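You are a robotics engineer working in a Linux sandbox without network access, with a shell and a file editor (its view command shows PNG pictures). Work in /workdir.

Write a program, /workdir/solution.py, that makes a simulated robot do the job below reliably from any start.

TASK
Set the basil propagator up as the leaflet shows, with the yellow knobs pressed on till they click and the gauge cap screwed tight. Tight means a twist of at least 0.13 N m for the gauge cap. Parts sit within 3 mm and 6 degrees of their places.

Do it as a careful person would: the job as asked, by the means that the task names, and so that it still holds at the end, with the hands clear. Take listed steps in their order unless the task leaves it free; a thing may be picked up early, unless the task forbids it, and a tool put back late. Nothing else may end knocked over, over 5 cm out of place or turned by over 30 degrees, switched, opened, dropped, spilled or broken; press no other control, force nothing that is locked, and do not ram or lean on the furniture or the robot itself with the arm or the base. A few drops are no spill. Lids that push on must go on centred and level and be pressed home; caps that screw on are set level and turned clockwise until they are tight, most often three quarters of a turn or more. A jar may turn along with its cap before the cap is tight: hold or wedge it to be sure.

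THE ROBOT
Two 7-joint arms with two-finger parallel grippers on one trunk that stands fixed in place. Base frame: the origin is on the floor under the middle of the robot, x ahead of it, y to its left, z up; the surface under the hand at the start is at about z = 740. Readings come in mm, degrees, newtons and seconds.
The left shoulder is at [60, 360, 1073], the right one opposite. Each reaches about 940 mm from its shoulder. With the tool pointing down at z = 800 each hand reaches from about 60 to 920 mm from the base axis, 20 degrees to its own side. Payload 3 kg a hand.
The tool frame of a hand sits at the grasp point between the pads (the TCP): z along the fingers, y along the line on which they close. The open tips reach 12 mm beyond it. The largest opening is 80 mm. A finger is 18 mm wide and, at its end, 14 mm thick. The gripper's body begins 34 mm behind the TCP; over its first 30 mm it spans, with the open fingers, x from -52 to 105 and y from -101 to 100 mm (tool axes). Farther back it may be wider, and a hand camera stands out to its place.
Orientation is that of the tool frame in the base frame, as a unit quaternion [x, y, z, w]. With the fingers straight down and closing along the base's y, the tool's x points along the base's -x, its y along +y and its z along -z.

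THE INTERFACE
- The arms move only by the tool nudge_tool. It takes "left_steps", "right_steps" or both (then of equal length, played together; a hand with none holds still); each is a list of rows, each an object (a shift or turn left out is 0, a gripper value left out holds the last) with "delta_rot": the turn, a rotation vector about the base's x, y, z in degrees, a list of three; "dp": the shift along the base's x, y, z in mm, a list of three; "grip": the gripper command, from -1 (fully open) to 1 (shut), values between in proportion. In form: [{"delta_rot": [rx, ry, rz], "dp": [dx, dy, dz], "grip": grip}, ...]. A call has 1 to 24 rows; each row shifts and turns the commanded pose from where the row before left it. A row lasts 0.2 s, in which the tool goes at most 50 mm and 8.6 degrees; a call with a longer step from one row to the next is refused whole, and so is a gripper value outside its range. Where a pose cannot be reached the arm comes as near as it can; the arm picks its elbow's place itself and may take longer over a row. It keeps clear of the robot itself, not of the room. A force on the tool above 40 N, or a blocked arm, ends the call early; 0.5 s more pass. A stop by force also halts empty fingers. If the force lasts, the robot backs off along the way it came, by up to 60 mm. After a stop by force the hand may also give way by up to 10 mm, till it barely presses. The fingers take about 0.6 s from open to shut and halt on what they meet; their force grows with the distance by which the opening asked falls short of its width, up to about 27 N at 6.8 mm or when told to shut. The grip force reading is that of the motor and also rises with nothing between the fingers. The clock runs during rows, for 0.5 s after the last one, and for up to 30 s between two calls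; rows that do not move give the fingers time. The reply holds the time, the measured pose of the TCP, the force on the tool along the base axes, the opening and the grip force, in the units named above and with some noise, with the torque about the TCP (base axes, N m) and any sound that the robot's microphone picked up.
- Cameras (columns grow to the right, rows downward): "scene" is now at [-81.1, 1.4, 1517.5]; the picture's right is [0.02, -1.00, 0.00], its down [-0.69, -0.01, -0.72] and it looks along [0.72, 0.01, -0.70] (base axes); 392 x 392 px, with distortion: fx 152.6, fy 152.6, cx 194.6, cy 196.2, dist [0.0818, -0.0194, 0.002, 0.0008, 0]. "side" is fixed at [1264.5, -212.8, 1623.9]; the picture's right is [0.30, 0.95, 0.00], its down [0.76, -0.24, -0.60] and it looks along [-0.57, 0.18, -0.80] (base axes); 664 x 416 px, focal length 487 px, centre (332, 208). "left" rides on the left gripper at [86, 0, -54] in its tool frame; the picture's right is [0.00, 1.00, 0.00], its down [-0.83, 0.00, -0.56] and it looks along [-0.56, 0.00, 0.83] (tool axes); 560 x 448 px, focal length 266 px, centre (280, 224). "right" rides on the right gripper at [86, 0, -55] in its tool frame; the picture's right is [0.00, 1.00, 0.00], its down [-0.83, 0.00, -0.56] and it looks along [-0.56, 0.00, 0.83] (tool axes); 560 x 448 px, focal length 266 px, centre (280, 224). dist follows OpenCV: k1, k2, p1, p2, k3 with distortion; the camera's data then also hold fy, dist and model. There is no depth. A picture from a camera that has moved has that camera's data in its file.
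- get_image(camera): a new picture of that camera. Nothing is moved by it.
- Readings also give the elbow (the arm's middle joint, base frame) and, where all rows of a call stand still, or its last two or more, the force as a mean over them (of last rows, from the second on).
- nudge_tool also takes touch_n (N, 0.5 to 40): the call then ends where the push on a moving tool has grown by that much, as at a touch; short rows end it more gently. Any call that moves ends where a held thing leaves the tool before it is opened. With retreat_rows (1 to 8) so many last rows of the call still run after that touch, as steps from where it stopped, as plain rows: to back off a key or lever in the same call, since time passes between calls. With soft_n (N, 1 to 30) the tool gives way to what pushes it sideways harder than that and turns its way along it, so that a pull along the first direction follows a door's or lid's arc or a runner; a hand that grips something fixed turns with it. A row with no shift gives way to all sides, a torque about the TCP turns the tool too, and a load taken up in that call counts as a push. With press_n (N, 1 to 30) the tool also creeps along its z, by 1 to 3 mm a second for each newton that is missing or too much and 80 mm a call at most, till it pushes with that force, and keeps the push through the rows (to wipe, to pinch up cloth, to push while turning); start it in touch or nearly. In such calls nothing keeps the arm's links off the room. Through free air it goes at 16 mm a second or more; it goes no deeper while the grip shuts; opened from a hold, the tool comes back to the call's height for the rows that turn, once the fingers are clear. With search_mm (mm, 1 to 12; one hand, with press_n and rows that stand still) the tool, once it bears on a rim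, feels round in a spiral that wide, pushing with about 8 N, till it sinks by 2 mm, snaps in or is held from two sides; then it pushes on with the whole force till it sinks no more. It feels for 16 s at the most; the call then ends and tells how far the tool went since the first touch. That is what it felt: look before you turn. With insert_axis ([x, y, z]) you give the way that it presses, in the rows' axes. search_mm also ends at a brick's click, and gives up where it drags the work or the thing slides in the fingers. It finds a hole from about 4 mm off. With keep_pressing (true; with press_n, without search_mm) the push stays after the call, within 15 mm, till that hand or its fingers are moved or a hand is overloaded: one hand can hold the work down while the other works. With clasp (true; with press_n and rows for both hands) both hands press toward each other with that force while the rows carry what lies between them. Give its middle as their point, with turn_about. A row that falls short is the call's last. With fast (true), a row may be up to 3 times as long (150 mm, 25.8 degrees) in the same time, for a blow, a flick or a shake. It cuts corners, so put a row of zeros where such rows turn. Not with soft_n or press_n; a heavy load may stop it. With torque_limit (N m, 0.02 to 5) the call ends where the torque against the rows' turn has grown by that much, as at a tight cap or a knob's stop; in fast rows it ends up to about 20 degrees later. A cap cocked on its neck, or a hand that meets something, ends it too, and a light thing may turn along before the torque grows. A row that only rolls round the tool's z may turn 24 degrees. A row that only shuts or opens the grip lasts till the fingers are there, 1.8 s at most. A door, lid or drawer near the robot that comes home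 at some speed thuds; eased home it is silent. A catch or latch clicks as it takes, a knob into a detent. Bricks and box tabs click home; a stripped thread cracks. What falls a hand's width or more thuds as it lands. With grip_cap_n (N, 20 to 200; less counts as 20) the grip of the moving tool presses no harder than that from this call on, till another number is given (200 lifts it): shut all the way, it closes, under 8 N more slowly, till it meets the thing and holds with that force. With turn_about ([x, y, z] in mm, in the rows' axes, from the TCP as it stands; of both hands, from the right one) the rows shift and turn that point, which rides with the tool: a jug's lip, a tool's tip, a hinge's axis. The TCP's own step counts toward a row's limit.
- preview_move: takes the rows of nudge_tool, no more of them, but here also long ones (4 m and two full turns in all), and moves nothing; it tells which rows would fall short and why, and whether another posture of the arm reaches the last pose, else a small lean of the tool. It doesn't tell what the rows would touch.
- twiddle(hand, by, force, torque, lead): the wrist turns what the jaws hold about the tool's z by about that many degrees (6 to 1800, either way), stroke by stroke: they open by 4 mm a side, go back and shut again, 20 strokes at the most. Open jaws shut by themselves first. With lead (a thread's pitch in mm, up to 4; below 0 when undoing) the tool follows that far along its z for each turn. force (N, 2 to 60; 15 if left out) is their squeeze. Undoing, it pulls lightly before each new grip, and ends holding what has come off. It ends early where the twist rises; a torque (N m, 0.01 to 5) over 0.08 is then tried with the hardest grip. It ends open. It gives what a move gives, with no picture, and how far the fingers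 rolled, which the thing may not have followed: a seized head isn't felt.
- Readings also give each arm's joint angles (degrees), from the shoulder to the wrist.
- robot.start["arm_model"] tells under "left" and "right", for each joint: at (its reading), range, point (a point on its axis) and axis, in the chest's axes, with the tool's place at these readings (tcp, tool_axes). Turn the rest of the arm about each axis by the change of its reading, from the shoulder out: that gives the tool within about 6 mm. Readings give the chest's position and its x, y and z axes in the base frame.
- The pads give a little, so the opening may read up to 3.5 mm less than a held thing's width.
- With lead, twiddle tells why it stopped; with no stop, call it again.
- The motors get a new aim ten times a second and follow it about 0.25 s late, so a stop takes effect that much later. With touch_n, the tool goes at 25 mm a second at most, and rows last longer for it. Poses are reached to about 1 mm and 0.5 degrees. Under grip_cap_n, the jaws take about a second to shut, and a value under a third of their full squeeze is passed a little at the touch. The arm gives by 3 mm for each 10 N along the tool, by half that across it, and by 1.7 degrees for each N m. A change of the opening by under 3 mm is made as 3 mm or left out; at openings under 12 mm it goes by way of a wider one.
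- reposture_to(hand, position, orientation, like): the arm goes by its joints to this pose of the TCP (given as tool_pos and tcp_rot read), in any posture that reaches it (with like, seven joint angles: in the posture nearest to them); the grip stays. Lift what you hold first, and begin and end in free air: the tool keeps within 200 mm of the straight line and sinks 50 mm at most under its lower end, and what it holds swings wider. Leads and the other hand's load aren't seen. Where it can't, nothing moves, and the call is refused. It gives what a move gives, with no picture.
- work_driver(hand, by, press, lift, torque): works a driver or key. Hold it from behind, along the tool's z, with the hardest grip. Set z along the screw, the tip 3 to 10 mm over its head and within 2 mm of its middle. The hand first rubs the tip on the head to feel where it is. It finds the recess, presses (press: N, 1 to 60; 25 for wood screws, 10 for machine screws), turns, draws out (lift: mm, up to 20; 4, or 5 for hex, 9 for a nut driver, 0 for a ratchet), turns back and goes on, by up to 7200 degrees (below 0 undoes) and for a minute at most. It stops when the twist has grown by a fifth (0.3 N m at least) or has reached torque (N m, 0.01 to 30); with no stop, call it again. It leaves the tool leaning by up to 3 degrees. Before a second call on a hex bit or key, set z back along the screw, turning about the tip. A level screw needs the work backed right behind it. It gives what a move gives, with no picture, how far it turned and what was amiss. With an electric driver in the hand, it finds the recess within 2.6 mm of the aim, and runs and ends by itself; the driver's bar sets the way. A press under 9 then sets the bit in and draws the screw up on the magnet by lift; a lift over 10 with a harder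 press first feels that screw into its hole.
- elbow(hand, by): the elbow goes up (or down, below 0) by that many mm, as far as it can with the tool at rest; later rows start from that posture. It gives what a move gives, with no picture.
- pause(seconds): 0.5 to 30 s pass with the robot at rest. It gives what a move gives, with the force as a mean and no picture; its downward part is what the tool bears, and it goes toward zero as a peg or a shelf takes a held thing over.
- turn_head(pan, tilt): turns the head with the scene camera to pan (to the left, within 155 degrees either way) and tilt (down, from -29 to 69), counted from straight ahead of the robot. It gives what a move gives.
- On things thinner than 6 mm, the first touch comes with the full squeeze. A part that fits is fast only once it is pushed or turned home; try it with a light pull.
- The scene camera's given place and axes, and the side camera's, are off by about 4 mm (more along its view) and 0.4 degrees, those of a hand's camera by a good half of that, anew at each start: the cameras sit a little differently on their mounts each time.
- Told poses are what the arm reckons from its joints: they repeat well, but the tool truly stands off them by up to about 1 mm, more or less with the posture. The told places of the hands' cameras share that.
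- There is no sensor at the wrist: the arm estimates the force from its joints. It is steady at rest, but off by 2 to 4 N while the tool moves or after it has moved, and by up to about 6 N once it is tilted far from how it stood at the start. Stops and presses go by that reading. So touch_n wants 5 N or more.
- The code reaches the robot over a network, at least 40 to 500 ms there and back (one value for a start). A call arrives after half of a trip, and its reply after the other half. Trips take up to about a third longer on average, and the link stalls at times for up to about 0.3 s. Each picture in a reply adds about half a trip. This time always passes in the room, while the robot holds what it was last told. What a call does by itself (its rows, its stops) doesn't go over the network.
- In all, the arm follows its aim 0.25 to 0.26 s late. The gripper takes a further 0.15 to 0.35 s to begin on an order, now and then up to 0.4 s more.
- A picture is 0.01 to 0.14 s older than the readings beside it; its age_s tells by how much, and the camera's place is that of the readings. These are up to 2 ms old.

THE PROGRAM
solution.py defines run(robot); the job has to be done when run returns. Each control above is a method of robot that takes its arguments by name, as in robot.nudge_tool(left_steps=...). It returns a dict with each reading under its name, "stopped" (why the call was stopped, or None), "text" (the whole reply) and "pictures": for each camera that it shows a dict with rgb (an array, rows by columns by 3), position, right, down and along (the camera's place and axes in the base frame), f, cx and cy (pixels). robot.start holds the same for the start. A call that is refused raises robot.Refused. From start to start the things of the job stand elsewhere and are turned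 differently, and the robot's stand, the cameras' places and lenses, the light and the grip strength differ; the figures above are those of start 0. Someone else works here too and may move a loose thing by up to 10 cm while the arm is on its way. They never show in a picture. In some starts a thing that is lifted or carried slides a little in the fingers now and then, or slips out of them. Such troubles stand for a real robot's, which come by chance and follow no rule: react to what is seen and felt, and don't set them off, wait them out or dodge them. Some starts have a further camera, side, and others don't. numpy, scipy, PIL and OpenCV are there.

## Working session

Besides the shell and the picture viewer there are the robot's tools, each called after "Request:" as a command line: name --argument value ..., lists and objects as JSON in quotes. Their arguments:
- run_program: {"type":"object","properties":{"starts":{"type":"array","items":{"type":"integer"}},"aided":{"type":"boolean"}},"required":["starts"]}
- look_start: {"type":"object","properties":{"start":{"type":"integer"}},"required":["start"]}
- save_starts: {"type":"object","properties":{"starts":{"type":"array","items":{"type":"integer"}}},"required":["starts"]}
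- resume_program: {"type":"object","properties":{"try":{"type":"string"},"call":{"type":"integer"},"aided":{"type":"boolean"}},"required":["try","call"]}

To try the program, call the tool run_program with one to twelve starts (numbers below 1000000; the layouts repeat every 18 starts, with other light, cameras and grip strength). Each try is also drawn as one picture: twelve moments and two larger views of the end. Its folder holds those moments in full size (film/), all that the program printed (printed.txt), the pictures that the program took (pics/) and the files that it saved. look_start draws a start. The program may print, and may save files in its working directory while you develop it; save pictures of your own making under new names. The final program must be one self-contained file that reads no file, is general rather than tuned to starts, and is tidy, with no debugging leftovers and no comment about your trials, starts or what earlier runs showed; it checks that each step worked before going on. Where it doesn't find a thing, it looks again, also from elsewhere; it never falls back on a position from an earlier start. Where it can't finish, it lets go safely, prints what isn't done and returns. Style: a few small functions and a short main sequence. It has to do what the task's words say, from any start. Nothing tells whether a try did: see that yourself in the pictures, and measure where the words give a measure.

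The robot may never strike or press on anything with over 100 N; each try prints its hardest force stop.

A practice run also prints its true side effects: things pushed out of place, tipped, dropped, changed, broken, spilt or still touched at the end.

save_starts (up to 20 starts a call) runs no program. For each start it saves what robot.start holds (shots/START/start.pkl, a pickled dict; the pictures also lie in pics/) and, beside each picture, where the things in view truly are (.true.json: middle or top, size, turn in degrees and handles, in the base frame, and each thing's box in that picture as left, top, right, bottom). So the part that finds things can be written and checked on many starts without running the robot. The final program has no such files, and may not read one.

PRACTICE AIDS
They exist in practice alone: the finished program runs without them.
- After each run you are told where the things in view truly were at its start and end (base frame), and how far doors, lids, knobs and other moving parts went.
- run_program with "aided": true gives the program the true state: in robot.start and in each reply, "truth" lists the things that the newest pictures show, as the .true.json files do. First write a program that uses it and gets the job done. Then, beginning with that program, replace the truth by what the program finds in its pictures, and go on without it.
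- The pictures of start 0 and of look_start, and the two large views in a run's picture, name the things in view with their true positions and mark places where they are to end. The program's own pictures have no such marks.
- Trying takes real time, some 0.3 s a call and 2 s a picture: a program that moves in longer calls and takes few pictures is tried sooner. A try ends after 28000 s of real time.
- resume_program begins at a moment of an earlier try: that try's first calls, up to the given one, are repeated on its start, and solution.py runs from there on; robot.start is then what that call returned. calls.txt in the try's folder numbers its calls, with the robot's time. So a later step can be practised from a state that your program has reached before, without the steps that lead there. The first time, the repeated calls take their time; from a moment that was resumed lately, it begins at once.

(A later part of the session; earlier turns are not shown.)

```bash
cd /workdir; cat src/c_see.py
```

```text
# ---------------------------------------------------------------- seeing

# By how much a fit may change each value of a pose.
SHIFT, FLAT, FREE = [3, 3, 0, 0, 0, 0], [3, 3, 0, 1.5, 0, 0], [3, 3, 3, 1.5, 1.5, 1.5]


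def finger_points(opening):
    """Convex pieces of the two fingers, in the tool frame."""
    levels = [(11, 10, -1.5, 15.5), (-10.5, 11, -1.5, 18), (-25, 12.5, 9, 27), (-40, 12.5, 9, 27)]
    return [np.array([(sx * x, side * (opening / 2 + y), z) for z, x, *ys in pair for y in ys for sx in (-1, 1)])
            for side in (-1, 1) for pair in zip(levels, levels[1:])]


class View:
    """A picture of a hand camera. `mount` is the camera's offset from its told place."""

    def __init__(self, picture, tcp, axes, opening, mount):
        self.picture, self.mount = picture, mount
        rgb = picture['rgb'].astype(np.float32) + 8
        tint = rgb[::4, ::4].reshape(-1, 3) / rgb[::4, ::4].reshape(-1, 3).mean(1, keepdims=True)
        self.rgb = rgb / np.median(tint[np.ptp(tint, axis=1) <= np.quantile(np.ptp(tint, axis=1), 0.4)], axis=0)
        self.level = cv2.GaussianBlur(self.rgb.max(2), (0, 0), 3)
        u, _, vt = np.linalg.svd(np.array([picture[k] for k in ('right', 'down', 'along')]).T)
        self.axes = u @ vt
        self.clear = np.pad(np.ones(np.subtract(self.level.shape, 6), np.uint8), 3)
        self.cover([piece @ axes.T + tcp for piece in finger_points(opening)])

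    def cover(self, bodies):
        hidden = np.zeros_like(self.clear)
        for body in bodies:
            cv2.fillConvexPoly(hidden, cv2.convexHull(self.project(body).round().astype(np.int32)), 1)
        self.clear = self.clear * (1 - cv2.dilate(hidden, np.ones((5, 5), np.uint8)))

    def without(self, things):
        """The same view, blind where these things stand."""
        view = copy(self)
        view.cover([placed(np.vstack([ring(radius + 1, z, x, y) for x, y, radius, top in thing.part.columns for z in (0, top)]), thing.pose)
                    for thing in things])
        return view

    def project(self, points, mount=None):
        mount = self.mount if mount is None else mount
        p = self.picture
        q = ((points - p['position']) @ self.axes - mount[:3]) @ turn(*mount[3:])
        q = q[..., :2] / np.maximum(q[..., 2:], 5.0)
        return q * p['f'] + [p['cx'] - 0.5, p['cy'] - 0.5]

    def shade(self, colour):
        return self.rgb @ np.array(COLOURS[colour], np.float32)


def sample(image, pixels, order=1):
    return map_coordinates(image, [pixels[..., 1], pixels[..., 0]], order=order)


def contour(body, flat):
    """Evenly spaced points round the picture `flat` of a convex body, with their outward normals."""
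    hull = cv2.convexHull(flat, returnPoints=False).ravel()
    sides = flat[np.roll(hull, -1)] - flat[hull]
    length = np.linalg.norm(sides, axis=1)
    along = np.linspace(0, length.sum(), int(np.clip(length.sum() / 2.5, 12, 240)), endpoint=False)
    k = np.minimum(np.searchsorted(np.cumsum(length), along, side='right'), len(hull) - 1)
    share = (along - np.cumsum(length)[k] + length[k]) / length[k]
    return (body[hull[k]] + share[:, None] * (body[np.roll(hull, -1)[k]] - body[hull[k]]),
            np.c_[sides[k, 1], -sides[k, 0]] / length[k, None])


def outline(view, part, pose):
    """Yield each piece with the visible points of its contour and the normals that lead off its colour."""
    eye = (view.picture['position'] - pose[:3]) @ axes_of(pose)[:, 2]
    pieces = [p for p in part.pieces if not p.hole or (eye > p.loops[0][0, 2]) == (p.loops[0][0, 2] > 0)]
    bodies = [(piece, body) for piece in pieces for body in (piece.loops if piece.hole else [np.vstack(piece.loops)])]
    flats = [view.project(placed(body, pose)).astype(np.float32) for _, body in bodies]
    for (piece, body), flat in zip(bodies, flats):
        points, normals = contour(body, flat)
        pixels = view.project(placed(points, pose))
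        keep = sample(view.clear, pixels, 0) > 0
        for (other, _), cover in zip(bodies, flats):
            if cover is not flat and (other is piece and body is not piece.loops[0] or other.colour == piece.colour and not (other.hole or piece.hole)):
                cover = cv2.convexHull(cover)
                depth = np.array([cv2.pointPolygonTest(cover, tuple(map(float, p)), True) for p in pixels])
                keep &= depth > 0 if piece.hole else depth < -1
        yield piece, points[keep], normals[keep]


def find_edges(view, part, pose, reach):
    """Contour points, their normals, the nearby edges in the picture and how strong those are."""
    steps = np.arange(-reach - 2, reach + 2.1, 0.5)
    found = []
    for piece, points, normals in outline(view, part, pose):
        pixels = view.project(placed(points, pose))
        profile = sample(view.shade(piece.colour), pixels[:, None] + steps[:, None] * normals[:, None])
        slope = -gaussian_filter1d(profile, 1.6, axis=1, order=1, mode='nearest')
        best = (slope * (1 - 0.3 * (steps / reach) ** 2))[:, 4:-4].argmax(1) + 4
        a, b, c = (slope[np.arange(len(best)), best + i] for i in (-1, 0, 1))
        offset = steps[best] + np.clip(0.25 * (a - c) / np.minimum(a - 2 * b + c, -1e-6), -0.5, 0.5)
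        strength = 7 * b / sample(view.level, pixels)
        found.append((points, normals, pixels + offset[:, None] * normals, np.clip(strength / 0.15 - 0.3, 0, 1)))
    return [np.concatenate(column) for column in zip(*found)]


def fit(views, part, pose, slack, reach=6, mount_slack=np.zeros(6)):
    """Fit a pose, and the camera's mount if it has slack, to the edges in the pictures.

    `slack` is the expected error of each value; zero holds it fixed. A last value takes up the
    bleeding of edges. Returns the pose and the share of the outline that lies on an edge."""
    start = np.r_[pose, views[0].mount, 0.0]
    slack = np.r_[slack, mount_slack, 0.3]
    free, values = np.flatnonzero(slack), start.copy()
    for span in (reach, reach, (reach + 2) / 2, 2, 2):
        edges = [find_edges(view, part, values[:6], span) for view in views]
        weight = np.concatenate([e[3] for e in edges])
        if len(weight) < 12:
            return pose, 0.0

        def misses(v):
            mount = v[6:12] if mount_slack.any() else None
            return np.concatenate([((view.project(placed(points, v[:6]), mount) - seen) * normals).sum(1)
                                   for view, (points, normals, seen, _) in zip(views, edges)]) + v[12]

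        for _ in range(3):
            miss = misses(values)
            slopes = np.array([(misses(values + 0.01 * np.eye(13)[i]) - miss) / 0.01 for i in free]).T
            w = weight / (1 + (miss / (0.35 * span)) ** 2)
            prior = 1 / slack[free] ** 2
            values[free] -= np.linalg.solve((slopes.T * w) @ slopes + np.diag(prior),
                                            (slopes.T * w) @ miss + prior * (values - start)[free])
        if mount_slack.any():
            views[0].mount[:] = values[6:12]
    half_mm = 0.5 * views[0].picture['f'] / np.linalg.norm(middle(part, pose) - views[0].picture['position'])
    return values[:6], float(np.mean(weight * (np.abs(misses(values)) < max(1.0, half_mm))))


def shows(view, part, pose):
    """Whether a picture shows the part at this very pose."""
    return fit([view], part, pose, [0.3, 0.3, 0, 0, 0, 0], 3)[1] > 0.35


def candidates(views, part, z, area, count):
    """The likeliest poses of an upright part in an area, by a filter matched to its loops."""
    cell = 2.0 if part.round else 3.0
    size = int(max(np.abs(np.vstack(part.pieces[0].loops)[:, :2]).max() * 1.3 + 8, 40) / cell)
    xs, ys = (np.arange(low - size * cell, high + size * cell, cell) for low, high in (area[:2], area[2:]))
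    grid = np.stack(np.meshgrid(xs, ys, [0.0]), -1)[:, :, 0]
    yaws = [0] if part.round else range(0, 180, 5)
    score = np.zeros((len(yaws), len(ys), len(xs)), np.float32)
    for piece in part.pieces if part.round else part.pieces[:1]:
        for loop in piece.loops[:2]:
            plan = 0
            for view in views:
                pixels = view.project(grid + (z + loop[0, 2]) * UP).astype(np.float32)
                tone = view.shade(piece.colour) / cv2.blur(view.level, (41, 41))
                plan = plan + cv2.remap(tone, pixels, None, cv2.INTER_LINEAR, borderMode=cv2.BORDER_REPLICATE)
            for i, yaw in enumerate(yaws):
                disc = np.zeros((2 * size + 1,) * 2, np.float32)
                shape = cv2.convexHull(np.int32(((loop @ turn(z=yaw).T)[:, :2] / cell + size) * 16))
                cv2.fillConvexPoly(disc, shape, 1.0, shift=4)
                kernel = cv2.GaussianBlur(disc, (0, 0), 0.7) - cv2.GaussianBlur(disc, (0, 0), 2.5)
                score[i] += cv2.filter2D(plan, -1, kernel / np.abs(kernel).sum())
    best = score.max(0)
    peaks = best >= cv2.dilate(best, np.ones((7, 7), np.uint8))
    peaks &= sum(sample(view.clear, view.project(grid + z * UP), 0) for view in views) > 0
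    peaks[:size] = peaks[-size:] = peaks[:, :size] = peaks[:, -size:] = False
    spots = sorted(zip(*np.nonzero(peaks)), key=lambda spot: -best[spot])[:count]
    return [pose_at(xs[c], ys[r], z, yaws[score[:, r, c].argmax()]) for r, c in spots]


def detect(views, part, z, area, count=1):
    """Up to `count` upright parts in an area (x from, x to, y from, y to), best match first."""
    slack = [5, 5, 0, 0 if part.round else 3, 0, 0]
    fits = [fit(views, part, pose, slack, 4 if part.round else 8) for pose in candidates(views, part, z, area, count + 4)]
    found = []
    for pose, match in sorted(fits, key=lambda f: -f[1]):
        if all(apart(pose, other[0]) > 15 for other in found):
            found.append((pose, match))
    return found


def guesses(view, part, tilt, area, floor):
    """The poses in which a part may rest at a tilt with a piece of it at a blot of that piece's colour."""
    eye = np.asarray(view.picture['position'])
    poses = [resting(part, turn(*tipped(tilt, heading)), floor * UP) for heading in range(0, 360 if tilt % 180 else 1, 20)]
    for piece in (piece for piece in part.pieces if not piece.hole):
        body = np.vstack(piece.loops)
        blot = replace(part, pieces=[Piece(piece.colour, [ring(body[:, 0].max(), 0)])])
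        for spot, pose in product(candidates([view], blot, floor + part.width / 2, area, 4), poses):
            centre, ray = placed(body.mean(0), pose), spot[:3] - eye
            yield pose + pose_at(*(eye + ray * (centre[2] - eye[2]) / ray[2] - centre))


def locate(views, part, area, floor):
    """The best match (pose, share) for a part that stands or lies in an area, whichever way up."""
    def evidence(pose, share=None):
        weight = np.concatenate([find_edges(view, part, pose, 4)[3] for view in views] + [[0]])
        return (weight.mean() if share is None else share) * np.sqrt(len(weight))

    fits, slack = [(pose_at(*area[::2], floor), 0.0)], [6, 6, 2, 0, 3, 3]
    for tilt in part.rests:
        starts = sorted((pose for view in views[:2] for pose in guesses(view, part, tilt, area, floor)), key=evidence)
        fits += [fit(views, part, pose, slack, 8) for pose in starts[-30 if tilt % 180 else -4:]]
    pose, _ = max(fits, key=lambda f: evidence(*f))
    foot, top = pose[:3], placed((0, 0, points_of(part)[:, 2].max()), pose)
    ends = [pose, pose_of(top, axes_of(pose) @ turn(180))] if 45 < tilt_of(pose) < 135 else []
    fits += [fit(views, part, end + pose_at(*shift * (top - foot)), slack, 6) for end in ends for shift in (-0.3, -0.15, 0, 0.15, 0.3)]
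    return max(fits, key=lambda f: evidence(*f))
```

```bash
cd /workdir; cat src/d_hand.py
```

```text
# ---------------------------------------------------------------- the hands

FINGERS_DOWN = np.diag([-1.0, 1.0, -1.0])
CAMERA = np.array([86.0, 0.0, -54.0])
TRAVEL = 910.0      # height of the TCP at which the empty hand clears everything
SLIP = 'left the tool'
TABLE_AREA = (520, 950, -560, 500)
LEAFLET = 925.0     # from here on the table is left to the leaflet, which leans back


def tool_axes(yaw, lean):
    """The fingers point down, leant by `lean` toward the heading `yaw`; the camera trails."""
    return turn(z=yaw) @ turn(y=-lean) @ FINGERS_DOWN


def short_rows(row):
    """A row cut into as many as the robot's limits ask for."""
    count = int(max(np.linalg.norm(row.get('dp', 0)) / 49, np.linalg.norm(row.get('delta_rot', 0)) / 8.5)) + 1
    return [{key: value if key == 'grip' else np.divide(value, count).tolist() for key, value in row.items()}] * count


class Hand:
    """One arm with its gripper and camera."""

    def __init__(self, robot, side):
        self.robot, self.side, self.reading = robot, side, robot.start
        self.sign = 1 if side == 'left' else -1
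        self.shoulder = np.add(robot.start['chest position'], robot.start['arm_model'][side]['point'][0])
        self.mount, self.load, self.sounds = np.zeros(6), None, ''
        self.yaw, self.lean = self.bearing()

    def read(self, name):
        return self.reading[f'{self.side}_{name}']

    @property
    def tcp(self):
        return np.array(self.read('tool_pos'))

    @property
    def axes(self):
        return Rotation.from_quat(self.read('tcp_rot')).as_matrix()

    @property
    def opening(self):
        return self.read('gripper_width')

    def heading(self, point):
        return direction(point[:2] - self.shoulder[:2])

    def bearing(self, axes=None):
        """The heading of the tool, counted within the wrist's range, and its lean."""
        axes = self.axes if axes is None else axes
        return self.unwound(direction(axes[:, 1]) - 90, self.tcp), np.degrees(np.arcsin(-axes[2, 0]))

    def unwound(self, yaw, point):
        centre = self.heading(point) - 50 * self.sign
        return centre + wrap(yaw - centre)

    def spare_reach(self, point, axes):
        """By how much the arm could stretch further at this pose of the tool."""
        arm = point - 207 * axes[:, 2] - self.shoulder
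        along = arm @ axes[:, 2]
        return 712 - np.hypot(along, np.sqrt(arm @ arm - along ** 2) - 88)

    def within_reach(self, point, axes, margin=-4):
        return point + turn(z=self.heading(point))[:, 0] * min(0.0, self.spare_reach(point, axes) - margin)

    def yaws(self, point, step=10):
        """Headings of the tool that the wrist allows at a point."""
        return self.heading(point) + self.sign * np.arange(-190, 91, step)

    def note(self, reading):
        """Keep a reading and its sounds; returns why the arm stopped, if it did."""
        self.reading = reading
        self.sounds += ' '.join(line for line in reading['text'].splitlines() if 'heard' in line)
        if self.load and (self.opening < 2 or SLIP in (reading['stopped'] or '')):
            self.check_load()
        return reading['stopped']

    def run(self, rows, **options):
        rows = [short for row in rows for short in short_rows(row)]
        for first in range(0, len(rows), 24):
            stopped = self.note(self.robot.nudge_tool(**{f'{self.side}_steps': rows[first:first + 24]}, **options))
            if stopped:
                return stopped
        return None

    def rows(self, path):
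        """The rows that lead through a list of (TCP, axes)."""
        path = [(self.tcp, self.axes)] + path
        return [{'dp': (b - a).tolist(), 'delta_rot': Rotation.from_matrix(s @ r.T).as_rotvec(degrees=True).tolist()}
                for (a, r), (b, s) in zip(path, path[1:])]

    def path(self, start, end, shares):
        """Poses between two (x, y, z, yaw, lean); the way bends inward where the arm is too short."""
        ways = [start + share * (end - start) for share in shares]
        return [(self.within_reach(way[:3], tool_axes(*way[3:])), tool_axes(*way[3:])) for way in ways]

    def stages(self, end):
        """The way to (x, y, z, yaw, lean). A tool that leans far turns only while upright, or the wrist winds up."""
        if max(abs(self.lean), abs(end[4])) < 29:
            return [end]
        return [np.r_[self.tcp[:2], end[2], self.yaw, 0], np.r_[end[:4], 0], end]

    def reaches(self, point, yaw, lean):
        """Whether the joints allow a pose, coming from above."""
        ways = [np.r_[self.tcp[:2], TRAVEL, self.bearing()]] + self.stages(np.r_[point[:2], TRAVEL, yaw, lean])
        path = [pose for way in zip(ways, ways[1:]) for pose in self.path(*way, np.linspace(0, 1, 7))]
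        rows = self.rows(path + [(point, tool_axes(yaw, lean))])
        text = self.robot.preview_move(**{f'{self.side}_steps': rows})['text']
        log('preview', point, yaw, lean, text[:200])
        return 'every row is in reach' in text

    def move(self, goal, yaw=None, lean=None, step=40.0, **options):
        """Go straight to a pose, easing in and out."""
        start = np.r_[self.tcp, self.bearing()]
        end = np.r_[goal, self.yaw if yaw is None else yaw, self.lean if lean is None else lean]
        count = int(1.6 * max(np.linalg.norm((end - start)[:3]) / step, np.linalg.norm((end - start)[3:]) / 7.5)) + 1
        self.yaw, self.lean = end[3:]
        path = self.path(start, end, (1 - np.cos(np.pi * np.arange(1, count + 1) / count)) / 2)
        stopped = self.run(self.rows(path), **options)
        return self.move(goal, step=step, **options) if stopped and SLIP in stopped else stopped

    def go(self, goal, yaw=None, lean=None, step=40.0):
        """Move through free air."""
        stopped = self.move(goal, yaw, lean, step)
        if not stopped and np.linalg.norm(self.tcp - goal) > 3:
            stopped = self.move(goal, step=step)
        require(not stopped, f'the {self.side} hand was stopped: {stopped}')

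    def travel(self, goal, yaw, lean, height=TRAVEL):
        """Go up to a height, across and down."""
        if self.tcp[2] < height - 5:
            self.go(np.r_[self.tcp[:2], height])
        for way in self.stages(np.r_[goal[:2], max(height, goal[2]), yaw, lean]):
            self.go(way[:3], *way[3:])
        if goal[2] < height - 1:
            self.go(goal)

    def settle(self, goal, within=0.55):
        """Correct the play of the joints."""
        self.go(goal, step=10)
        for _ in range(4):
            if apart(self.tcp, goal) > within:
                self.run([{'dp': (0.7 * (goal - self.tcp)).tolist()}])
        require(apart(self.tcp, goal) < 4, f'the {self.side} arm falls short')

    def lower(self, goal, step=4.0):
        """Go down to a point or a touch; returns the height left. A leaning tool feels less finely."""
        self.move(goal, step=step, touch_n=max(6, 3 + abs(self.lean) / 8))
        return self.tcp[2] - goal[2]

    def press(self, force, rows, **options):
        """Push straight down while the rows are played."""
        return self.run(rows, press_n=force, insert_axis=[0, 0, -1], **options)

    def heard(self, *sounds):
        return any(sound in self.sounds for sound in sounds)

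    def open_to(self, width):
        """Move the fingers; a stop by force takes the order back, so it is given again."""
        rows = [{'grip': float(np.clip(1 - width / 40, -1, 1))}]
        require(any(not self.run(rows) for _ in range(4)), f'the {self.side} fingers are blocked')

    def hold(self, part, pose):
        """Note how a part lies in the fingers."""
        self.load = part, (pose[:3] - self.tcp) @ self.axes, self.axes.T @ axes_of(pose)

    @property
    def held(self):
        part, offset, axes = self.load
        return Thing(part, pose_of(self.tcp + self.axes @ offset, self.axes @ axes))

    def tool_for(self, pose):
        """The TCP, heading and lean that bring the held part to a pose."""
        yaw, lean = self.bearing(axes_of(pose) @ self.load[2].T)
        return pose[:3] - tool_axes(yaw, lean) @ self.load[1], yaw, lean

    def check_load(self):
        """Look whether the part is still in the fingers and how far it has slid; returns the view."""
        thing, self.load = self.held, None
        require(self.opening > 2, f'the {thing.part.name} is not in the fingers')
        view, shape = self.look(), squashed(thing.part, self.opening)
        slack = [0.5, 0.5, 2, 0, 2, 2] if shape.round else FREE
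        fits = [fit([view], shape, thing.pose - pose_at(0, 0, slide), slack) for slide in (-5, 0, 4, 8, 12)]
        pose, match = max(fits, key=lambda f: f[1] - 0.015 * abs(f[0][2] - thing.pose[2]))
        log('in hand', (pose[:3] - thing.pose[:3]) @ self.axes, (pose - thing.pose)[4:], round(match, 2))
        slid = match > 0.35 and (np.linalg.norm(pose[:3] - thing.pose[:3]) > 2.5 or not shape.round)
        self.hold(thing.part, pose if slid else thing.pose)
        require(match > 0.35, f'the {thing.part.name} is not seen in the fingers')
        return view

    def look(self):
        self.note(self.robot.pause(seconds=0.6))
        picture = self.robot.get_image(camera=self.side)['pictures'][self.side]
        return View(picture, self.tcp, self.axes, self.opening, self.mount)

    def look_from(self, camera, yaw=0.0, lean=0.0):
        self.travel(np.asarray(camera) - tool_axes(yaw, lean) @ CAMERA, yaw, lean)
        return self.look()

    def retire(self):
        self.travel(np.array([470.0, 420.0 * self.sign, 980.0]), 0.0, 0.0)


# ---------------------------------------------------------------- room for the hand

def hand_boxes(opening):
    """Boxes (lower and upper corner) that enclose the hand, in the tool frame."""
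    half = opening / 2
    return np.array([
        [(-9.5, -half - 15, -10), (9.5, half + 15, 12)], [(-11, -half - 21, -18), (11, half + 21, -10)],
        [(-11, -half - 26, -35), (11, half + 26, -18)], [(-22, -103, -60), (22, 103, -34)],
        [(-28, -103, -120), (28, 103, -60)], [(-45, -45, -150), (45, 45, -95)],
        [(-60, -60, -270), (60, 60, -150)], [(-53, -18, -90), (-20, 18, -46)], [(72, -15, -88), (107, 15, -51)], [(20, -9, -102), (90, 9, -70)]])


@cache
def hull_points(part):
    """Points on the columns that enclose a part."""
    return np.vstack([ring(r, z, x, y)[::2 if r > 2 else 8] for x, y, radius, top in part.columns
                      for r, z in [(radius / 3, top)] + [(radius, z) for z in np.linspace(0, top, int(top / 6) + 2)]])


def obstacle_points(things, near, within=170):
    points = np.vstack([np.zeros((0, 3))] + [placed(hull_points(thing.part), thing.pose) for thing in things])
    return points[np.linalg.norm(points[:, :2] - near[:2], axis=1) < within]


def gap_to(points, tcp, axes, opening):
    """The least gap between the hand and the points."""
    boxes, local = hand_boxes(opening), ((points - tcp) @ axes)[:, None]
    return np.linalg.norm(np.maximum(np.maximum(boxes[:, 0] - local, local - boxes[:, 1]), 0), axis=2).min(initial=50.0)


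def clearance(tcp, axes, opening, points, floor):
    """The least gap between the hand and the points, the leaflet or, for all but the fingers, the floor."""
    body = hand_boxes(opening)[3:]
    walls = [(UP, floor), (np.array([-0.96, 0, 0.28]), 0.28 * TABLE - 0.96 * LEAFLET)]
    return min(gap_to(points, tcp, axes, opening),
               *(tcp @ normal + (body * (normal @ axes)).min(1).sum(1).min() - level for normal, level in walls))


def wrist_fits(hand, tcp, axes, points):
    """Whether the wrist of a leaning hand stays bent, and clear of the points and the floor."""
    outward = turn(z=hand.heading(tcp))[:, 0]
    hinge = np.cross(axes[:, 2], UP - outward)
    hinge /= np.linalg.norm(hinge)
    centre = tcp - 207 * axes[:, 2] + 88 * np.cross(hinge, axes[:, 2])
    nearest = centre + np.clip((points - centre) @ hinge, -95, 95)[:, None] * hinge
    gap = np.linalg.norm(points - nearest, axis=1).min(initial=centre[2] - 95 * abs(hinge[2]) - TRAY)
    return gap > 65 and np.degrees(np.arcsin(axes[:, 2] @ outward)) < (apart(tcp, hand.shoulder) - 260) / 13


def grasp_point(part, pose, axes):
    """Where the TCP goes, so that the pads reach along the part to its grasp height and stay off the floor."""
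    top, across = axes_of(pose)[:, 2], axes[:, 1]
    depth = 5 * np.hypot(top[0], top[1]) * axes[:, 2]
    pads = np.array([(x, 0, z) for x in (-9, 9) for z in (-10, 12)]) @ axes.T
    point = pose[:3] + (hold_on(part, pose)[0] - ((pads - depth) @ top).min()) * top - depth
    point += across * ((middle(part, pose) - point) @ across)
    return point + max(0, lowest(part, pose) + 2.5 - point[2] - pads[:, 2].min()) * UP


def grasps(hand, part, pose, lean, things):
    """The headings with which the leaning hand reaches a part at `pose`, as (merit, gap, yaw).

    Low rims only make a grip shallow, which will do unless a thin part lies on its side. A knob that does so
    can also be taken by its ends or askew."""
    things = [t for t in things if not (t.part is POT and apart(t.pose, pose) < 5 or t.part is TANK and pose[2] > RIM - 40 and upright(pose))]
    rims = [t for t in things if t.part is TRAY_RIM or t.part is POT and t.pose[2] > TRAY + 16 and pose[2] > RIM and not upright(pose)]
    hard, soft = (obstacle_points(group, pose, 130 + 4 * abs(lean)) for group in ([t for t in things if t not in rims], rims))
    floor = DECK_TOP if lowest(part, pose) > TRAY + 16 else TRAY + 8
    opening, yaws = hold_on(part, pose)[1] + 9, hand.yaws(pose)
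    ways = [(yaw, 0) for yaw in yaws]
    if not upright(pose) and tilt_of(pose) < 170:
        turns = product((0, 90, 180, 270), (0, -30, 30)) if part is KNOB else [(0, 0), (180, 0)]
        ways = [(hand.unwound(direction(axes_of(pose)[:, 2]) + by + skew, pose), skew) for by, skew in turns]
    options = [(-99.0, -99.0, 0.0)]
    for yaw, skew in ways:
        axes = tool_axes(yaw, lean)
        tcp = grasp_point(part, pose, axes)
        if hand.spare_reach(tcp, axes) > 0 and yaws.min() <= yaw <= yaws.max():
            gap, thin = clearance(tcp, axes, opening, hard, floor), opening < 30 and 45 < tilt_of(pose) < 135
            room = min(gap, gap_to(soft, tcp, axes, opening) + 4 * (not thin or abs(axes_of(pose)[:, 2] @ axes[:, 1]) > 0.7))
            options.append((min(room, 7) + 0.15 * min(room, 14) - abs(yaw - hand.heading(pose)) / 60 - abs(skew) / 5, gap, yaw))
    return options


@dataclass(order=True)
class Plan:
    """A way to get at a part. One with a stroke, which lists points of the TCP, shoves it instead of taking it."""
    merit: float = -99.0
    gap: float = -99.0
    lean: float = 0.0
    pick_yaw: float = 0.0
    place_yaw: float = 0.0
    stroke: list = field(default=None, compare=False)

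    @property
    def axes(self):
        return tool_axes(self.pick_yaw, self.lean)


def plan_transfer(hand, part, source, target, things):
    """The most upright way to take a standing part from `source` to `target` with room for the hand."""
    plans = []
    for lean in (0, 6, -6, 12, -12, 18, -18, 23, 28):
        pick, place = (max(grasps(hand, part, pose, lean, things)) for pose in (source, target))
        merit = min(pick[0], place[0]) + 0.3 * (pick[0] + place[0]) - abs(lean) / 6
        plans.append(Plan(merit, min(pick[1], place[1]), lean, pick[2], place[2]))
    return max(plans)


def awkwardness(part, pose, axes, lean):
    """How far the hand would fall short of turning a fallen part upright; None where it cannot grip it this way."""
    top = axes_of(pose)[:, 2] @ axes
    if top[2] > 0.05 and tilt_of(pose) < 120:
        return None
    if abs(top[1]) > 0.7:
        return 3 + abs(lean) / 10
    righted = direction((-top[2], -top[0]))     # the lean at which the part would be upright
    short = max(-64 - righted, righted - 30, 0)
    return short / 10 + 2 * (short > tipping_angle(part) / 2)


def rescues(hand, part, pose, things):
    """The ways to take a fallen part, the better the nearer to upright the hand can then bring it."""
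    points = obstacle_points(things, pose, 400)
    for lean in range(-50, 31, 5):
        for merit, gap, yaw in grasps(hand, part, pose, lean, things):
            axes = tool_axes(yaw, lean)
            tcp, penalty = grasp_point(part, pose, axes), awkwardness(part, pose, axes, lean)
            if gap > 1 and penalty is not None and wrist_fits(hand, tcp, axes, points):
                yield Plan(merit - penalty, gap, lean, yaw)


def plan_rescue(hand, part, pose, things):
    plans = sorted(rescues(hand, part, pose, things), reverse=True)[:12]
    return next((p for p in plans if hand.reaches(grasp_point(part, pose, p.axes), p.pick_yaw, p.lean)), Plan())


def shoves(hand, thing, way, things, home):
    """The strokes with which the shut fingers push a part along a way, the better the nearer it gets to `home`."""
    centre, across = middle(thing.part, thing.pose), np.cross(UP, way)
    body, points = placed(hull_points(thing.part), thing.pose), obstacle_points(things, centre, 400)
    ahead = (points - centre)[np.abs((points - centre) @ across) < ((body - centre) @ across).max() - 4] @ way
    length = min(100, ahead[ahead > 0].min(initial=200) - ((body - centre) @ way).max() - 10)
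    if length < 20 or centre[0] + length * way[0] < TABLE_AREA[0] + 50:
        return
    after = max(rescues(hand, thing.part, thing.pose + pose_at(*length * way), things), default=Plan(-9))
    merit = after.merit - apart(centre + length * way, home) / 40
    for yaw, lean in product(hand.unwound(direction(way) + np.arange(0, 360, 30), centre), (-30, -15, 0, 15, 30)):
        axes = tool_axes(yaw, lean)
        point = np.r_[centre[:2], max(TRAY + 10.5, centre[2] - 8) + 9 * abs(axes[2, 0])] - 12 * axes[:, 2]
        back = next((back for back in range(20, 90, 3) if gap_to(body, point - back * way, axes, 0) > 5), None)
        stroke = point + np.outer(np.linspace(0, length + 6, 3) - (back or 0), way)
        if back and all(hand.spare_reach(tcp, axes) > 0 and wrist_fits(hand, tcp, axes, points) for tcp in stroke):
            gap = min(clearance(tcp, axes, 0, points[points[:, 2] > TRAY + 9], TRAY + 8) for tcp in stroke)
            if gap > 2:
                yield Plan(merit + min(gap, 8) / 2 - 3 * abs(way @ axes[:, 1]) - abs(lean) / 30, gap, lean, yaw, stroke=stroke)


def puttings(hand, spot, things):
    """The ways to set the held part down at a spot, as (merit, TCP, yaw, lean).

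    It is stood up if the hand can turn it far enough, else laid so that it can be stood up next time."""
    part, offset, turned = hand.load
    points, steady = obstacle_points(things, spot, 400), tipping_angle(part) / 2
    for lean in (lean for lean in hand.lean + np.arange(-120, 121, 3) if -66 < lean < 35):
        tilt = tilt_of(pose_of(spot[:3], tool_axes(0, lean) @ turned))
        if tilt > steady and abs(tilt - part.rests[1]) > (30 if part is KNOB else 20):
            continue
        for yaw in hand.yaws(spot, 20):
            axes = tool_axes(yaw, lean)
            pose = resting(part, axes @ turned, spot)
            tcp = pose[:3] - axes @ offset
            if hand.spare_reach(tcp, axes) < 10 or not wrist_fits(hand, tcp, axes, points):
                continue
            gap = clearance(tcp, axes, hand.opening + 11, points, TRAY + 8)
            if gap > 1.5:
                merit = 30 - 10 * tilt / steady - abs(yaw - hand.yaw) / 100
                if tilt > steady:
                    foot = hand.unwound(direction(-axes_of(pose)[:, 2]), spot)
                    again = tool_axes(foot, 25)
                    gap = min(gap, clearance(grasp_point(part, pose, again), again, part.width + 9, points, TRAY + 8))
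                    merit = -abs(tilt - part.rests[1]) / 5 - abs(abs(foot - hand.heading(spot)) - 60) / 30 - abs(lean) / 50
                yield merit + min(gap, 7) + 0.15 * min(gap, 20), tcp, yaw, lean
```

```bash
cd /workdir; cat src/e_job.py
```

```text
# ---------------------------------------------------------------- keeping track of the parts

LOOKOUTS = {'left': [(480, 230, 1040), (660, 300, 980)], 'right': [(480, -250, 1040), (560, -380, 1000)]}
STOCK_AREA = {'left': (540, 960, 80, 480), 'right': (520, 940, -600, -100)}
ROUND_THE_DECK = [(-130, 130), (-160, 0), (40, 60), (-130, -130)]
STOCK = {'left': (KNOB, FLOAT, CAP), 'right': (POT, SEEDLING, DOME)}
SEATS = {KNOB: [(*s, 5) for s in STUDS], FLOAT: [(0, 0, -56)], CAP: [(0, 0, 22)], POT: [(*h, -28) for h in POT_HOLES],
         SEEDLING: [(*h, -23) for h in POT_HOLES], DOME: [(*h, 6) for h in POT_HOLES]}
ENTRY = {KNOB: 11, FLOAT: 85, CAP: 19, POT: 33, SEEDLING: 40, DOME: 43}     # height over the seat where it may first touch


class Job:
    """The hands, the loose things, the deck on its tank and the parts fitted to it."""

    def __init__(self, robot):
        self.left, self.right = Hand(robot, 'left'), Hand(robot, 'right')
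        self.loose, self.fixed, self.fitted = [], [], []
        self.trays, self.deck = {}, None

    def seat(self, offset):
        return pose_at(*placed(offset, self.deck))

    def on_deck(self):
        return [Thing(part, self.seat(offset)) for part, offset in self.fitted]

    def missing(self, part):
        return [offset for offset in SEATS[part] if (part, offset) not in self.fitted]

    def wanting(self, part):
        return len(self.missing(part)) - sum(thing.part is part for thing in self.loose)

    def floor(self, point):
        return DECK_TOP if all(np.abs((point[:3] - self.deck[:3]) @ axes_of(self.deck))[:2] < (115, 80)) else TRAY

    def base(self):
        return [] if self.deck is None else [Thing(TANK, self.deck - pose_at(0, 0, 60)), Thing(DECK, self.deck)]

    def rims(self):
        return [Thing(TRAY_RIM, pose) for pose in self.trays.values()]

    def obstacles(self, *but):
        return [t for t in self.loose + self.fixed + self.rims() + self.base() + self.on_deck() if t not in but]


def survey(hand):
    return [hand.look_from(point, 0, 10) for point in LOOKOUTS[hand.side]]


def take_stock(job, hand, views):
    """Find the parts on this hand's side that are still to be fitted."""
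    parts, views = STOCK[hand.side], [view.without(job.on_deck()) for view in views]
    job.loose = [t for t in job.loose if t.part not in parts]
    found = [(match, Thing(part, pose)) for part in parts if job.missing(part)
             for pose, match in detect(views, part, TRAY, STOCK_AREA[hand.side], len(job.missing(part)))]
    for match, thing in sorted(found, key=lambda f: -f[0]):
        if job.wanting(thing.part) and match > 0.35 and all(apart(t.pose, thing.pose) > 17 for t in job.loose):
            thing.pose = fit(views, thing.part, thing.pose, [3, 3, 2, 0, 0, 0], 3)[0]
            job.loose.append(thing)
    if hand.side not in job.trays:
        spots = [t.pose[:2] for t in job.loose if t.part in parts]
        require(spots, f'no parts are to be seen on the {hand.side}')
        job.trays[hand.side] = fit(views, TRAY_RIM, pose_at(*np.mean(spots, axis=0), TRAY), [20, 20, 0, 5, 0, 0], 20)[0]
    job.trays[hand.side] = fit(views, TRAY_RIM, job.trays[hand.side], [10, 10, 0, 3, 0, 0], 12)[0]


def around(point, reach):
    return point[0] - reach, point[0] + reach, point[1] - reach, point[1] + reach


def examine(job, hand, part, spot):
    """Look at a spot from several sides; a part that is there, whichever way up, is noted. Returns whether it is."""
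    floor, views = job.floor(spot), []
    for yaw in hand.heading(spot) + hand.sign * np.array([20, 90, -50, -120]):
        axes = tool_axes(yaw, 10)
        point = hand.within_reach(np.r_[spot[:2], max(TRAVEL, floor + 130)] - 30 * turn(z=yaw)[:, 0], axes, 10)
        if clearance(point, axes, hand.opening, np.zeros((0, 3)), floor) > 10:
            hand.travel(point, yaw, 10.0)
            views.append(hand.look().without(job.loose + job.on_deck() + job.base() * (floor == TRAY)))
    pose, match = locate(views, part, around(spot, 60), floor)
    if match > 0.5:
        job.loose.append(Thing(part, pose_at(*pose[:3]) if upright(pose) else pose))
    return match > 0.5


def search(job, hand, part):
    """Look all over the table for a part that has fallen or been moved; returns whether one was found."""
    for point in LOOKOUTS[hand.side] + [job.deck[:3] + (x, y * hand.sign, 230) for x, y in ROUND_THE_DECK]:
        view = hand.look_from(point, 0, 10).without(job.loose + job.on_deck())
        for floor, area, hidden in (TRAY, TABLE_AREA, job.base()), (DECK_TOP, around(job.deck, 115), []):
            pose, match = locate([view.without(hidden)], part, area, floor)
            if match > 0.55 and examine(job, hand, part, middle(part, pose)):
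                return True
    return False


def recount(job, hand, misplaced):
    """Strike off the parts that are no longer where they were, then search for all that are wanting."""
    views = survey(hand)
    for thing in [t for t in job.loose if t.part in STOCK[hand.side]]:
        pose, match = fit(views, thing.part, thing.pose, SHIFT, 3)
        if match < 0.35 or apart(pose, thing.pose) > 3:
            job.loose.remove(thing)
    job.loose += misplaced
    for part in STOCK[hand.side]:
        while job.wanting(part) > 0 and search(job, hand, part):
            pass


def circle_over(hand, pose, height, yaws):
    views = []
    for yaw in yaws:
        hand.travel(pose[:3] + height * UP, hand.sign * yaw, 0.0, height=max(TRAVEL, pose[2] + height))
        views.append(hand.look())
    return views


def calibrate(hand, deck, things=()):
    """Find how the hand's camera sits on its mount, from three sides of the deck; returns the deck's pose."""
    views = [view.without(things) for view in circle_over(hand, deck, 125, (60, -10, -80))]
    for reach in (10, 3):
        deck, _ = fit(views, DECK, deck, [8, 8, 0, 3, 0, 0], reach, mount_slack=np.array([3, 3, 3, 0.3, 0.3, 0.3]))
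    if not all(shows(view, DECK, deck) for view in views):
        hand.mount[:] = 0
        raise Trouble('the deck is not where it was seen')
    return deck


def follow_deck(job, views):
    """Bring the deck's pose up to date, since the tank slides easily."""
    pose, match = fit([view.without(job.on_deck()) for view in views], DECK, job.deck, FLAT, 10)
    require(match > 0.4, 'the propagator is not where it was seen')
    job.deck = pose


# ---------------------------------------------------------------- moving a part

def sight(hand, thing, yaw, lean):
    """Locate a part exactly, from two sides; ends right above it and returns the height of its top."""
    part, gone = thing.part, f'the {thing.part.name} is not where it was seen'
    side = min((yaw - 90, yaw + 90), key=lambda y: abs(y - hand.heading(thing.pose) + 50 * hand.sign))
    top = placed(hull_points(part), thing.pose)[:, 2].max()
    hand.travel(hand.within_reach(np.r_[middle(part, thing.pose)[:2], max(TRAVEL, top + 45)], FINGERS_DOWN, 10), side, 0.0)
    views = [hand.look()]
    pose, match = fit(views, part, thing.pose, SHIFT)
    require(match > 0.3, gone)
    hand.travel(np.r_[grasp_point(part, pose, tool_axes(yaw, lean))[:2], top + 45], yaw, lean)
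    views.append(hand.look())
    thing.pose, _ = fit(views, part, pose, [3, 3, 3, 0, 0, 0])
    require(shows(views[1], part, thing.pose), gone)
    return top


def grip(hand, part, pose, width=0.0):
    """Close the fingers on a part; they must hold it and nothing else."""
    hand.open_to(width)
    log('held', hand.opening, hand.read('grip_force'))
    require(2 < hand.opening < hold_on(part, pose)[1] + 0.8, f'the fingers did not close on the {part.name}')
    across = hand.axes[:, 1]
    hand.hold(part, pose + pose_at(*across * ((hand.tcp - middle(part, pose)) @ across)))


def pinch(hand, part, pose):
    """Close on a soft part, tighter by tiny steps, till it comes along with a small lift.

    The jaws press hard once they are asked for a millimetre less than its width."""
    point, too_wide = hand.tcp, []
    for width in part.width - np.r_[0.9, 1.0, np.arange(0.8, 3.3, 0.15)]:
        grip(hand, part, pose, width)
        hand.run([{}] * 5)
        log('pinch', round(width, 2), 0, hand.opening)
        if width - 0.9 < hand.opening < part.width - 0.7 and sum(w < hand.opening + 0.15 for w in too_wide) < 2:
            hand.go(point + 10 * UP)
            hand.check_load()
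            if hand.held.pose[2] > pose[2] + 5:
                return
            too_wide.append(hand.opening)
        hand.load = None
        hand.open_to(part.width + 9)
        hand.go(point)
    raise Trouble(f'the {part.name} does not stay in the fingers')


def pick(job, hand, thing, plan):
    """Take a part, next to the tray's rim by its top alone; returns whether the grip is a full one."""
    part, yaw, lean, width = thing.part, plan.pick_yaw, plan.lean, hold_on(thing.part, thing.pose)[1]
    job.loose.remove(thing)
    hand.open_to(width + 9)
    top, axes = sight(hand, thing, yaw, lean), tool_axes(yaw, lean)
    point, rim = grasp_point(part, thing.pose, axes), obstacle_points(job.rims(), thing.pose)
    cramped = thing.pose[2] > TRAY - 2 and min(gap_to(rim, point, axes, width + w) for w in (0, 9)) < 2
    tips = point[2] + 12 * axes[2, 2] - 9 * abs(axes[2, 0])
    hand.settle(np.r_[point[:2], top + 20])
    short = hand.lower(point + cramped * max(0, TRAY + 9 - tips) * UP, 8 if upright(thing.pose) else 5)
    require(short < 9, f'the fingers do not get round the {part.name}')
    if short > 2:
        hand.run([{'dp': [0, 0, 0.7]}])
    log('cramped', cramped, 'short', hand.tcp[2] - point[2])
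    full, pose = hand.tcp[2] - point[2] < 3.5, np.r_[thing.pose[:3], yaw, thing.pose[4:]]
    if part is SEEDLING:
        pinch(hand, part, pose)
    else:
        grip(hand, part, pose, width - 6 if width > 35 else 0)
    return full


def carry(job, hand, point, yaw, lean):
    """Take the held part over everything on the way till the TCP is at a point."""
    width = 115 + 3 * max(abs(lean), abs(hand.lean))
    top = max(obstacle_points(job.obstacles(), spot, width)[:, 2].max(initial=TRAY) for spot in np.linspace(hand.tcp, point, 12))
    hand.travel(point, yaw, lean, height=max(point[2], top + 25 + np.linalg.norm(hand.load[1])))


def let_go(hand):
    """Open the fingers a little and lift them clear."""
    hand.load = None
    hand.open_to(hand.opening + 11)
    hand.go(np.r_[hand.tcp[:2], max(TRAVEL, hand.tcp[2] + 30)], step=20)


def set_deck(hand, goal):
    """Carry the held deck to a pose, level it, lower it and let go."""
    goal = min(goal, goal + pose_at(0, 0, 0, 180), key=lambda pose: abs(hand.tool_for(pose)[1] - hand.heading(pose) + 20))
    point, yaw, lean = hand.tool_for(goal)
    hand.travel(point + 38 * UP, yaw, lean, height=max(880, hand.tcp[2] + 60))
    hand.check_load()
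    point, yaw, lean = hand.tool_for(goal)
    hand.go(point + 25 * UP, yaw, lean)
    hand.settle(point + 19 * UP)
    log('deck short', hand.lower(point - 2 * UP) - 2)
    let_go(hand)


def blocks(poses, points, margin):
    """Whether points are in the way of the hand at any of the poses (TCP, axes, opening)."""
    return any(gap_to(points, *pose) < margin for pose in poses)


def put_down(job, hand, keep_free=()):
    """Set the held part down where its tray has most room and it blocks none of some poses; see how it comes to rest."""
    part, tray, things, options = hand.held.part, job.trays[hand.side], job.obstacles(), []
    if part is DECK:
        return set_deck(hand, pose_at(*placed((-58, 0, 0), tray), tray[3] + 90))
    for spot in placed(list(product((-115, -70, -25, 20, 65, 110), (-90, -45, 0, 45, 90), [0])), tray):
        near = obstacle_points([t for t in things if t.part is not TRAY_RIM], spot)
        room = np.linalg.norm(near[:, :2] - spot[:2], axis=1).min(initial=130)
        if room > 38 and not blocks(keep_free, hull_points(part) + spot, 15):
            bonus = room / 20 - apart(spot, hand.shoulder) / 80
            options += [(merit + bonus, *way, spot) for merit, *way in puttings(hand, spot, things)]
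    options.sort(key=lambda option: -option[0])
    best = next((option for option in options[:30] if hand.reaches(*option[1:4])), None)
    require(best, f'there is no room to put the {part.name} down')
    merit, point, yaw, lean, spot = best
    log('PUT', round(merit, 1), point, yaw, lean, spot)
    carry(job, hand, point + 25 * UP, yaw, lean)
    log('held at', hand.held.pose, tilt_of(hand.held.pose), 'short', hand.lower(point - 0.5 * UP))
    let_go(hand)
    return examine(job, hand, part, spot) or search(job, hand, part)


def plan_shove(job, hand, thing, ignored=()):
    tray, things = job.trays[hand.side], job.obstacles(thing, *ignored)
    ways = [turn(z=tray[3] + heading)[:, 0] for heading in range(0, 360, 30) if job.floor(thing.pose) == TRAY]
    plans = sorted((plan for way in ways for plan in shoves(hand, thing, way, things, tray)), reverse=True)[:20]
    return next((p for p in plans if hand.reaches(p.stroke[0], p.pick_yaw, p.lean)), Plan())


def shove(job, hand, thing):
    """Push a part that the fingers cannot get round to where they can, and see how it comes to rest."""
    plan = plan_shove(job, hand, thing)
    job.loose.remove(thing)
    require(plan.gap > 0, f'the {thing.part.name} cannot be reached')
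    start, shift = plan.stroke[0], plan.stroke[-1] - plan.stroke[0]
    log('SHOVE', round(plan.merit, 1), start, shift, plan.pick_yaw, plan.lean)
    hand.open_to(0)
    hand.travel(start + 70 * UP, plan.pick_yaw, plan.lean)
    require(hand.lower(start, 8) < 5, f'the fingers do not get behind the {thing.part.name}')
    hand.move(hand.tcp + shift, step=5, touch_n=9)
    hand.go(hand.tcp - 4 * shift / np.linalg.norm(shift))
    hand.go(np.r_[hand.tcp[:2], TRAVEL])
    hand.open_to(60)
    return examine(job, hand, thing.part, middle(thing.part, thing.pose) + shift) or search(job, hand, thing.part)


def free_hand(job, hand):
    with suppress(Trouble):
        if hand.load:
            put_down(job, hand)
    let_go(hand)


def attempt(step, job, hand, *args):
    """Try a step; where it fails, put down what the hand holds, lift the hand clear and return None."""
    try:
        return step(job, hand, *args)
    except Trouble as trouble:
        print(f'Trouble: {trouble}.')
        log('TROUBLE', trouble, hand.reading['clock'])
        free_hand(job, hand)
        return None


def plan_pick(job, hand, thing, target, ignored=()):
    things = job.obstacles(thing, *ignored)
    if upright(thing.pose):
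        return plan_transfer(hand, thing.part, thing.pose, target, things)
    return plan_rescue(hand, thing.part, thing.pose, things)


def in_the_way(job, hand, thing, seat, plan):
    """The loose parts that keep the hand from getting at a part, and the poses (TCP, axes, opening) that they block."""
    others = [t for t in job.loose if t is not thing and not (t.part is thing.part and upright(t.pose) and upright(thing.pose))]
    free = plan_pick(job, hand, thing, seat, others) if plan.gap < 4 or plan.lean > 18 and upright(thing.pose) else plan
    poses = [(grasp_point(thing.part, thing.pose, free.axes), free.axes, hold_on(thing.part, thing.pose)[1] + 9)]
    if free.gap < -3:
        plan, free = plan_shove(job, hand, thing), plan_shove(job, hand, thing, others)
        poses = [(tcp, free.axes, 0) for tcp in free.stroke] if free.gap > 0 else []
    return [t for t in others if free.merit > plan.merit + 2 and blocks(poses, obstacle_points([t], t.pose), 7)], poses


def fetch(job, hand, part, seat):
    """Take the handiest loose part of a kind; returns the heading with which to fit it.

    Parts in the way are put aside; one that has fallen or gives a shallow grip is put down and taken anew."""
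    for _ in range(8):
        plans = {t: plan_pick(job, hand, t, seat) for t in job.loose if t.part is part}
        require(plans, f'no {part.name} is to be found')
        wanted = max(plans, key=lambda t: (job.floor(t.pose), plans[t]))
        others, poses = in_the_way(job, hand, wanted, seat, plans[wanted])
        plans = {t: plan_pick(job, hand, t, t.pose) for t in others} or {wanted: plans[wanted]}
        thing = max(plans, key=plans.get)
        plan = plans[thing]
        log('FETCH', thing.part.name, np.array([plan.lean, plan.pick_yaw, plan.place_yaw, plan.gap]), thing.pose, dump(job, hand))
        if plan.gap < -3:
            shove(job, hand, thing)
        elif pick(job, hand, thing, plan) and thing is wanted and upright(thing.pose):
            return plan.place_yaw
        else:
            put_down(job, hand, () if thing is wanted else poses)
    raise Trouble(f'the {part.name} gives no good grip')


# ---------------------------------------------------------------- fitting a part to the deck

def line_up(job, hand, offset):
    """Look at the held part and its seat from two heights; returns where its foot is to go."""
    part, views = hand.held.part, []
    for height in (50, 15):
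        hand.go(job.seat(offset)[:3] + (ENTRY[part] + height) * UP - hand.axes @ hand.load[1], step=20)
        views.append(hand.check_load().without([hand.held]))
    follow_deck(job, views)
    seat = job.seat(offset)
    if part is KNOB:
        seat, _ = fit(views, STUD, seat, [1, 1, 0, 0, 0, 0], 4)
    elif part in (SEEDLING, DOME):
        pot, _ = fit(views, POT_RIM, job.seat((*offset[:2], -28)), [1, 1, 1, 0, 0, 0], 4)
        seat[:2] = (seat[:2] + pot[:2]) / 2
    return seat[:3]


def insert(job, hand, offset):
    """Lower the held part to its seat; where it stands up on an edge, try again a little to the side."""
    part = hand.held.part
    for aside in (0, 0, 1.5, -1.5, 3, -3):
        goal = line_up(job, hand, offset) - hand.axes @ hand.load[1] + aside * turn(z=hand.yaw)[:, 0]
        hand.settle(goal + (ENTRY[part] + 3) * UP)
        short = hand.lower(goal - 2 * UP * (part in (KNOB, CAP)))
        log('short', hand.tcp - goal)
        if short < (7 if part in (KNOB, CAP) else 4):
            return
    raise Trouble(f'the {part.name} does not go into its place')


def bring(job, hand, part, offset):
    yaw = fetch(job, hand, part, job.seat(offset))
    above = job.seat(offset)[:3] + (ENTRY[part] + 50) * UP
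    carry(job, hand, above - tool_axes(yaw, hand.lean) @ hand.load[1], yaw, hand.lean)
    insert(job, hand, offset)
    if part is KNOB:
        for force in (15, 22, 30):
            if not hand.heard('snap', 'click'):
                hand.press(force, [{}] * 8)
        hand.press(4, [{}] * 6)
    let_go(hand)


def at_deck(step, job, hand, *args):
    """Do a step at the propagator; where it fails, look for the propagator from farther off and do it again."""
    try:
        return step(job, hand, *args)
    except Trouble as trouble:
        print(f'Trouble: {trouble}.')
        log('TROUBLE', trouble, hand.reading['clock'])
    let_go(hand)
    x, y, _, yaw = job.deck[:4]
    pose = detect([hand.look_from((x - 130, y, 1060))], DECK, RIM, around(job.deck, 130))[0][0]
    job.deck = pose_at(*pose[:3], yaw + wrap(pose[3] - yaw, 180))
    return step(job, hand, *args)


def view_seat(job, hand, part, offset):
    hand.travel(np.r_[job.seat(offset)[:2], TRAVEL], hand.yaw, np.clip(hand.lean, -18, 28))
    view = hand.look()
    follow_deck(job, [view.without([Thing(part, job.seat(offset))])])
    return view


def seated(job, hand, part, offset):
    """The pose of the part that stands at or next to a seat, if there is one."""
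    view = at_deck(view_seat, job, hand, part, offset)
    seat = job.seat(offset)
    if part is SEEDLING:
        leaves = view.project(placed(np.vstack([ring(r, z) for r in (5, 10) for z in (62, 67)]), seat))
        return seat if np.mean(sample(view.shade('green') / view.level, leaves) > 0.2) > 0.3 else None
    pose, match = fit([view], {POT: POT_RIM, FLOAT: FLOAT_HEAD}.get(part, part), seat, SHIFT, 8)
    return pose if match > (0.7 if part is POT else 0.45) else None


def press_home(job, hand, offset):
    """Push on the top of a knob that has not clicked yet."""
    for _ in range(3):
        if not hand.heard('snap', 'click'):
            log('push on top')
            hand.open_to(0)
            follow_deck(job, [hand.look()])
            top = job.seat(offset)[:3] + 15 * UP - hand.axes @ [9 * np.sign(hand.lean), 0, 12]
            hand.settle(top + 12 * UP)
            hand.move(top - 16 * UP, step=2, touch_n=36)
            let_go(hand)
    require(hand.heard('snap', 'click'), 'a knob does not click')


def grip_cap(job, hand, depth):
    """Put the open, upright hand round the cap that stands on the neck."""
    hand.open_to(CAP.width + 12)
    hand.go(np.r_[job.deck[:2], hand.tcp[2]], hand.heading(job.deck) + 30, 0.0)
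    follow_deck(job, [hand.look().without([Thing(CAP, job.seat(SEATS[CAP][0]))])])
    hand.settle(grasp_point(CAP, job.seat(SEATS[CAP][0]), FINGERS_DOWN) - depth * UP)


def screw_tight(job, hand, offset):
    """Run the cap down its thread, then tighten it while pressing on it, so that the tank cannot turn along."""
    grip_cap(job, hand, 0)
    hand.note(hand.robot.twiddle(hand=hand.side, by=1080, force=15, torque=0.08, lead=3))
    log(hand.reading['text'].split('tilt')[-1][15:].replace('\n', '|'))
    stops = []
    while stops[-2:] != [True, True]:
        require(len(stops) < 12, 'the gauge cap does not get tight')
        grip_cap(job, hand, 6)
        hand.open_to(0)
        hand.press(14, [{}] * 5, keep_pressing=True)
        stops.append('torque' in (hand.press(14, [{'delta_rot': [0, 0, -1.5]}] * 24, torque_limit=0.35) or ''))
        log('twist', stops[-1], hand.bearing()[0] - hand.yaw)
    let_go(hand)
    pose, match = fit([hand.look()], CAP, job.seat(offset) - pose_at(0, 0, 4), [0.5, 0.5, 4, 0, 0, 0])
    require(match > 0.45 and pose[2] < job.seat(offset)[2] - 2, 'the gauge cap has not gone down its thread')


def install(job, hand, part, offset):
    """Bring a part to its seat, till it is seen to stand there, and fasten it."""
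    log('INSTALL', part.name, offset)
    hand.sounds = ''
    for _ in range(5):
        attempt(bring, job, hand, part, offset)
        pose = seated(job, hand, part, offset)
        if pose is not None and apart(pose, job.seat(offset)) < (2.6 if part in (POT, DOME) else 5):
            break
        log('NOT SEATED', pose)
        recount(job, hand, [] if pose is None else [Thing(part, pose)])
    else:
        raise Trouble(f'the {part.name} could not be brought to its place')
    if part in (KNOB, CAP):
        at_deck(press_home if part is KNOB else screw_tight, job, hand, offset)
    job.fitted.append((part, offset))
```

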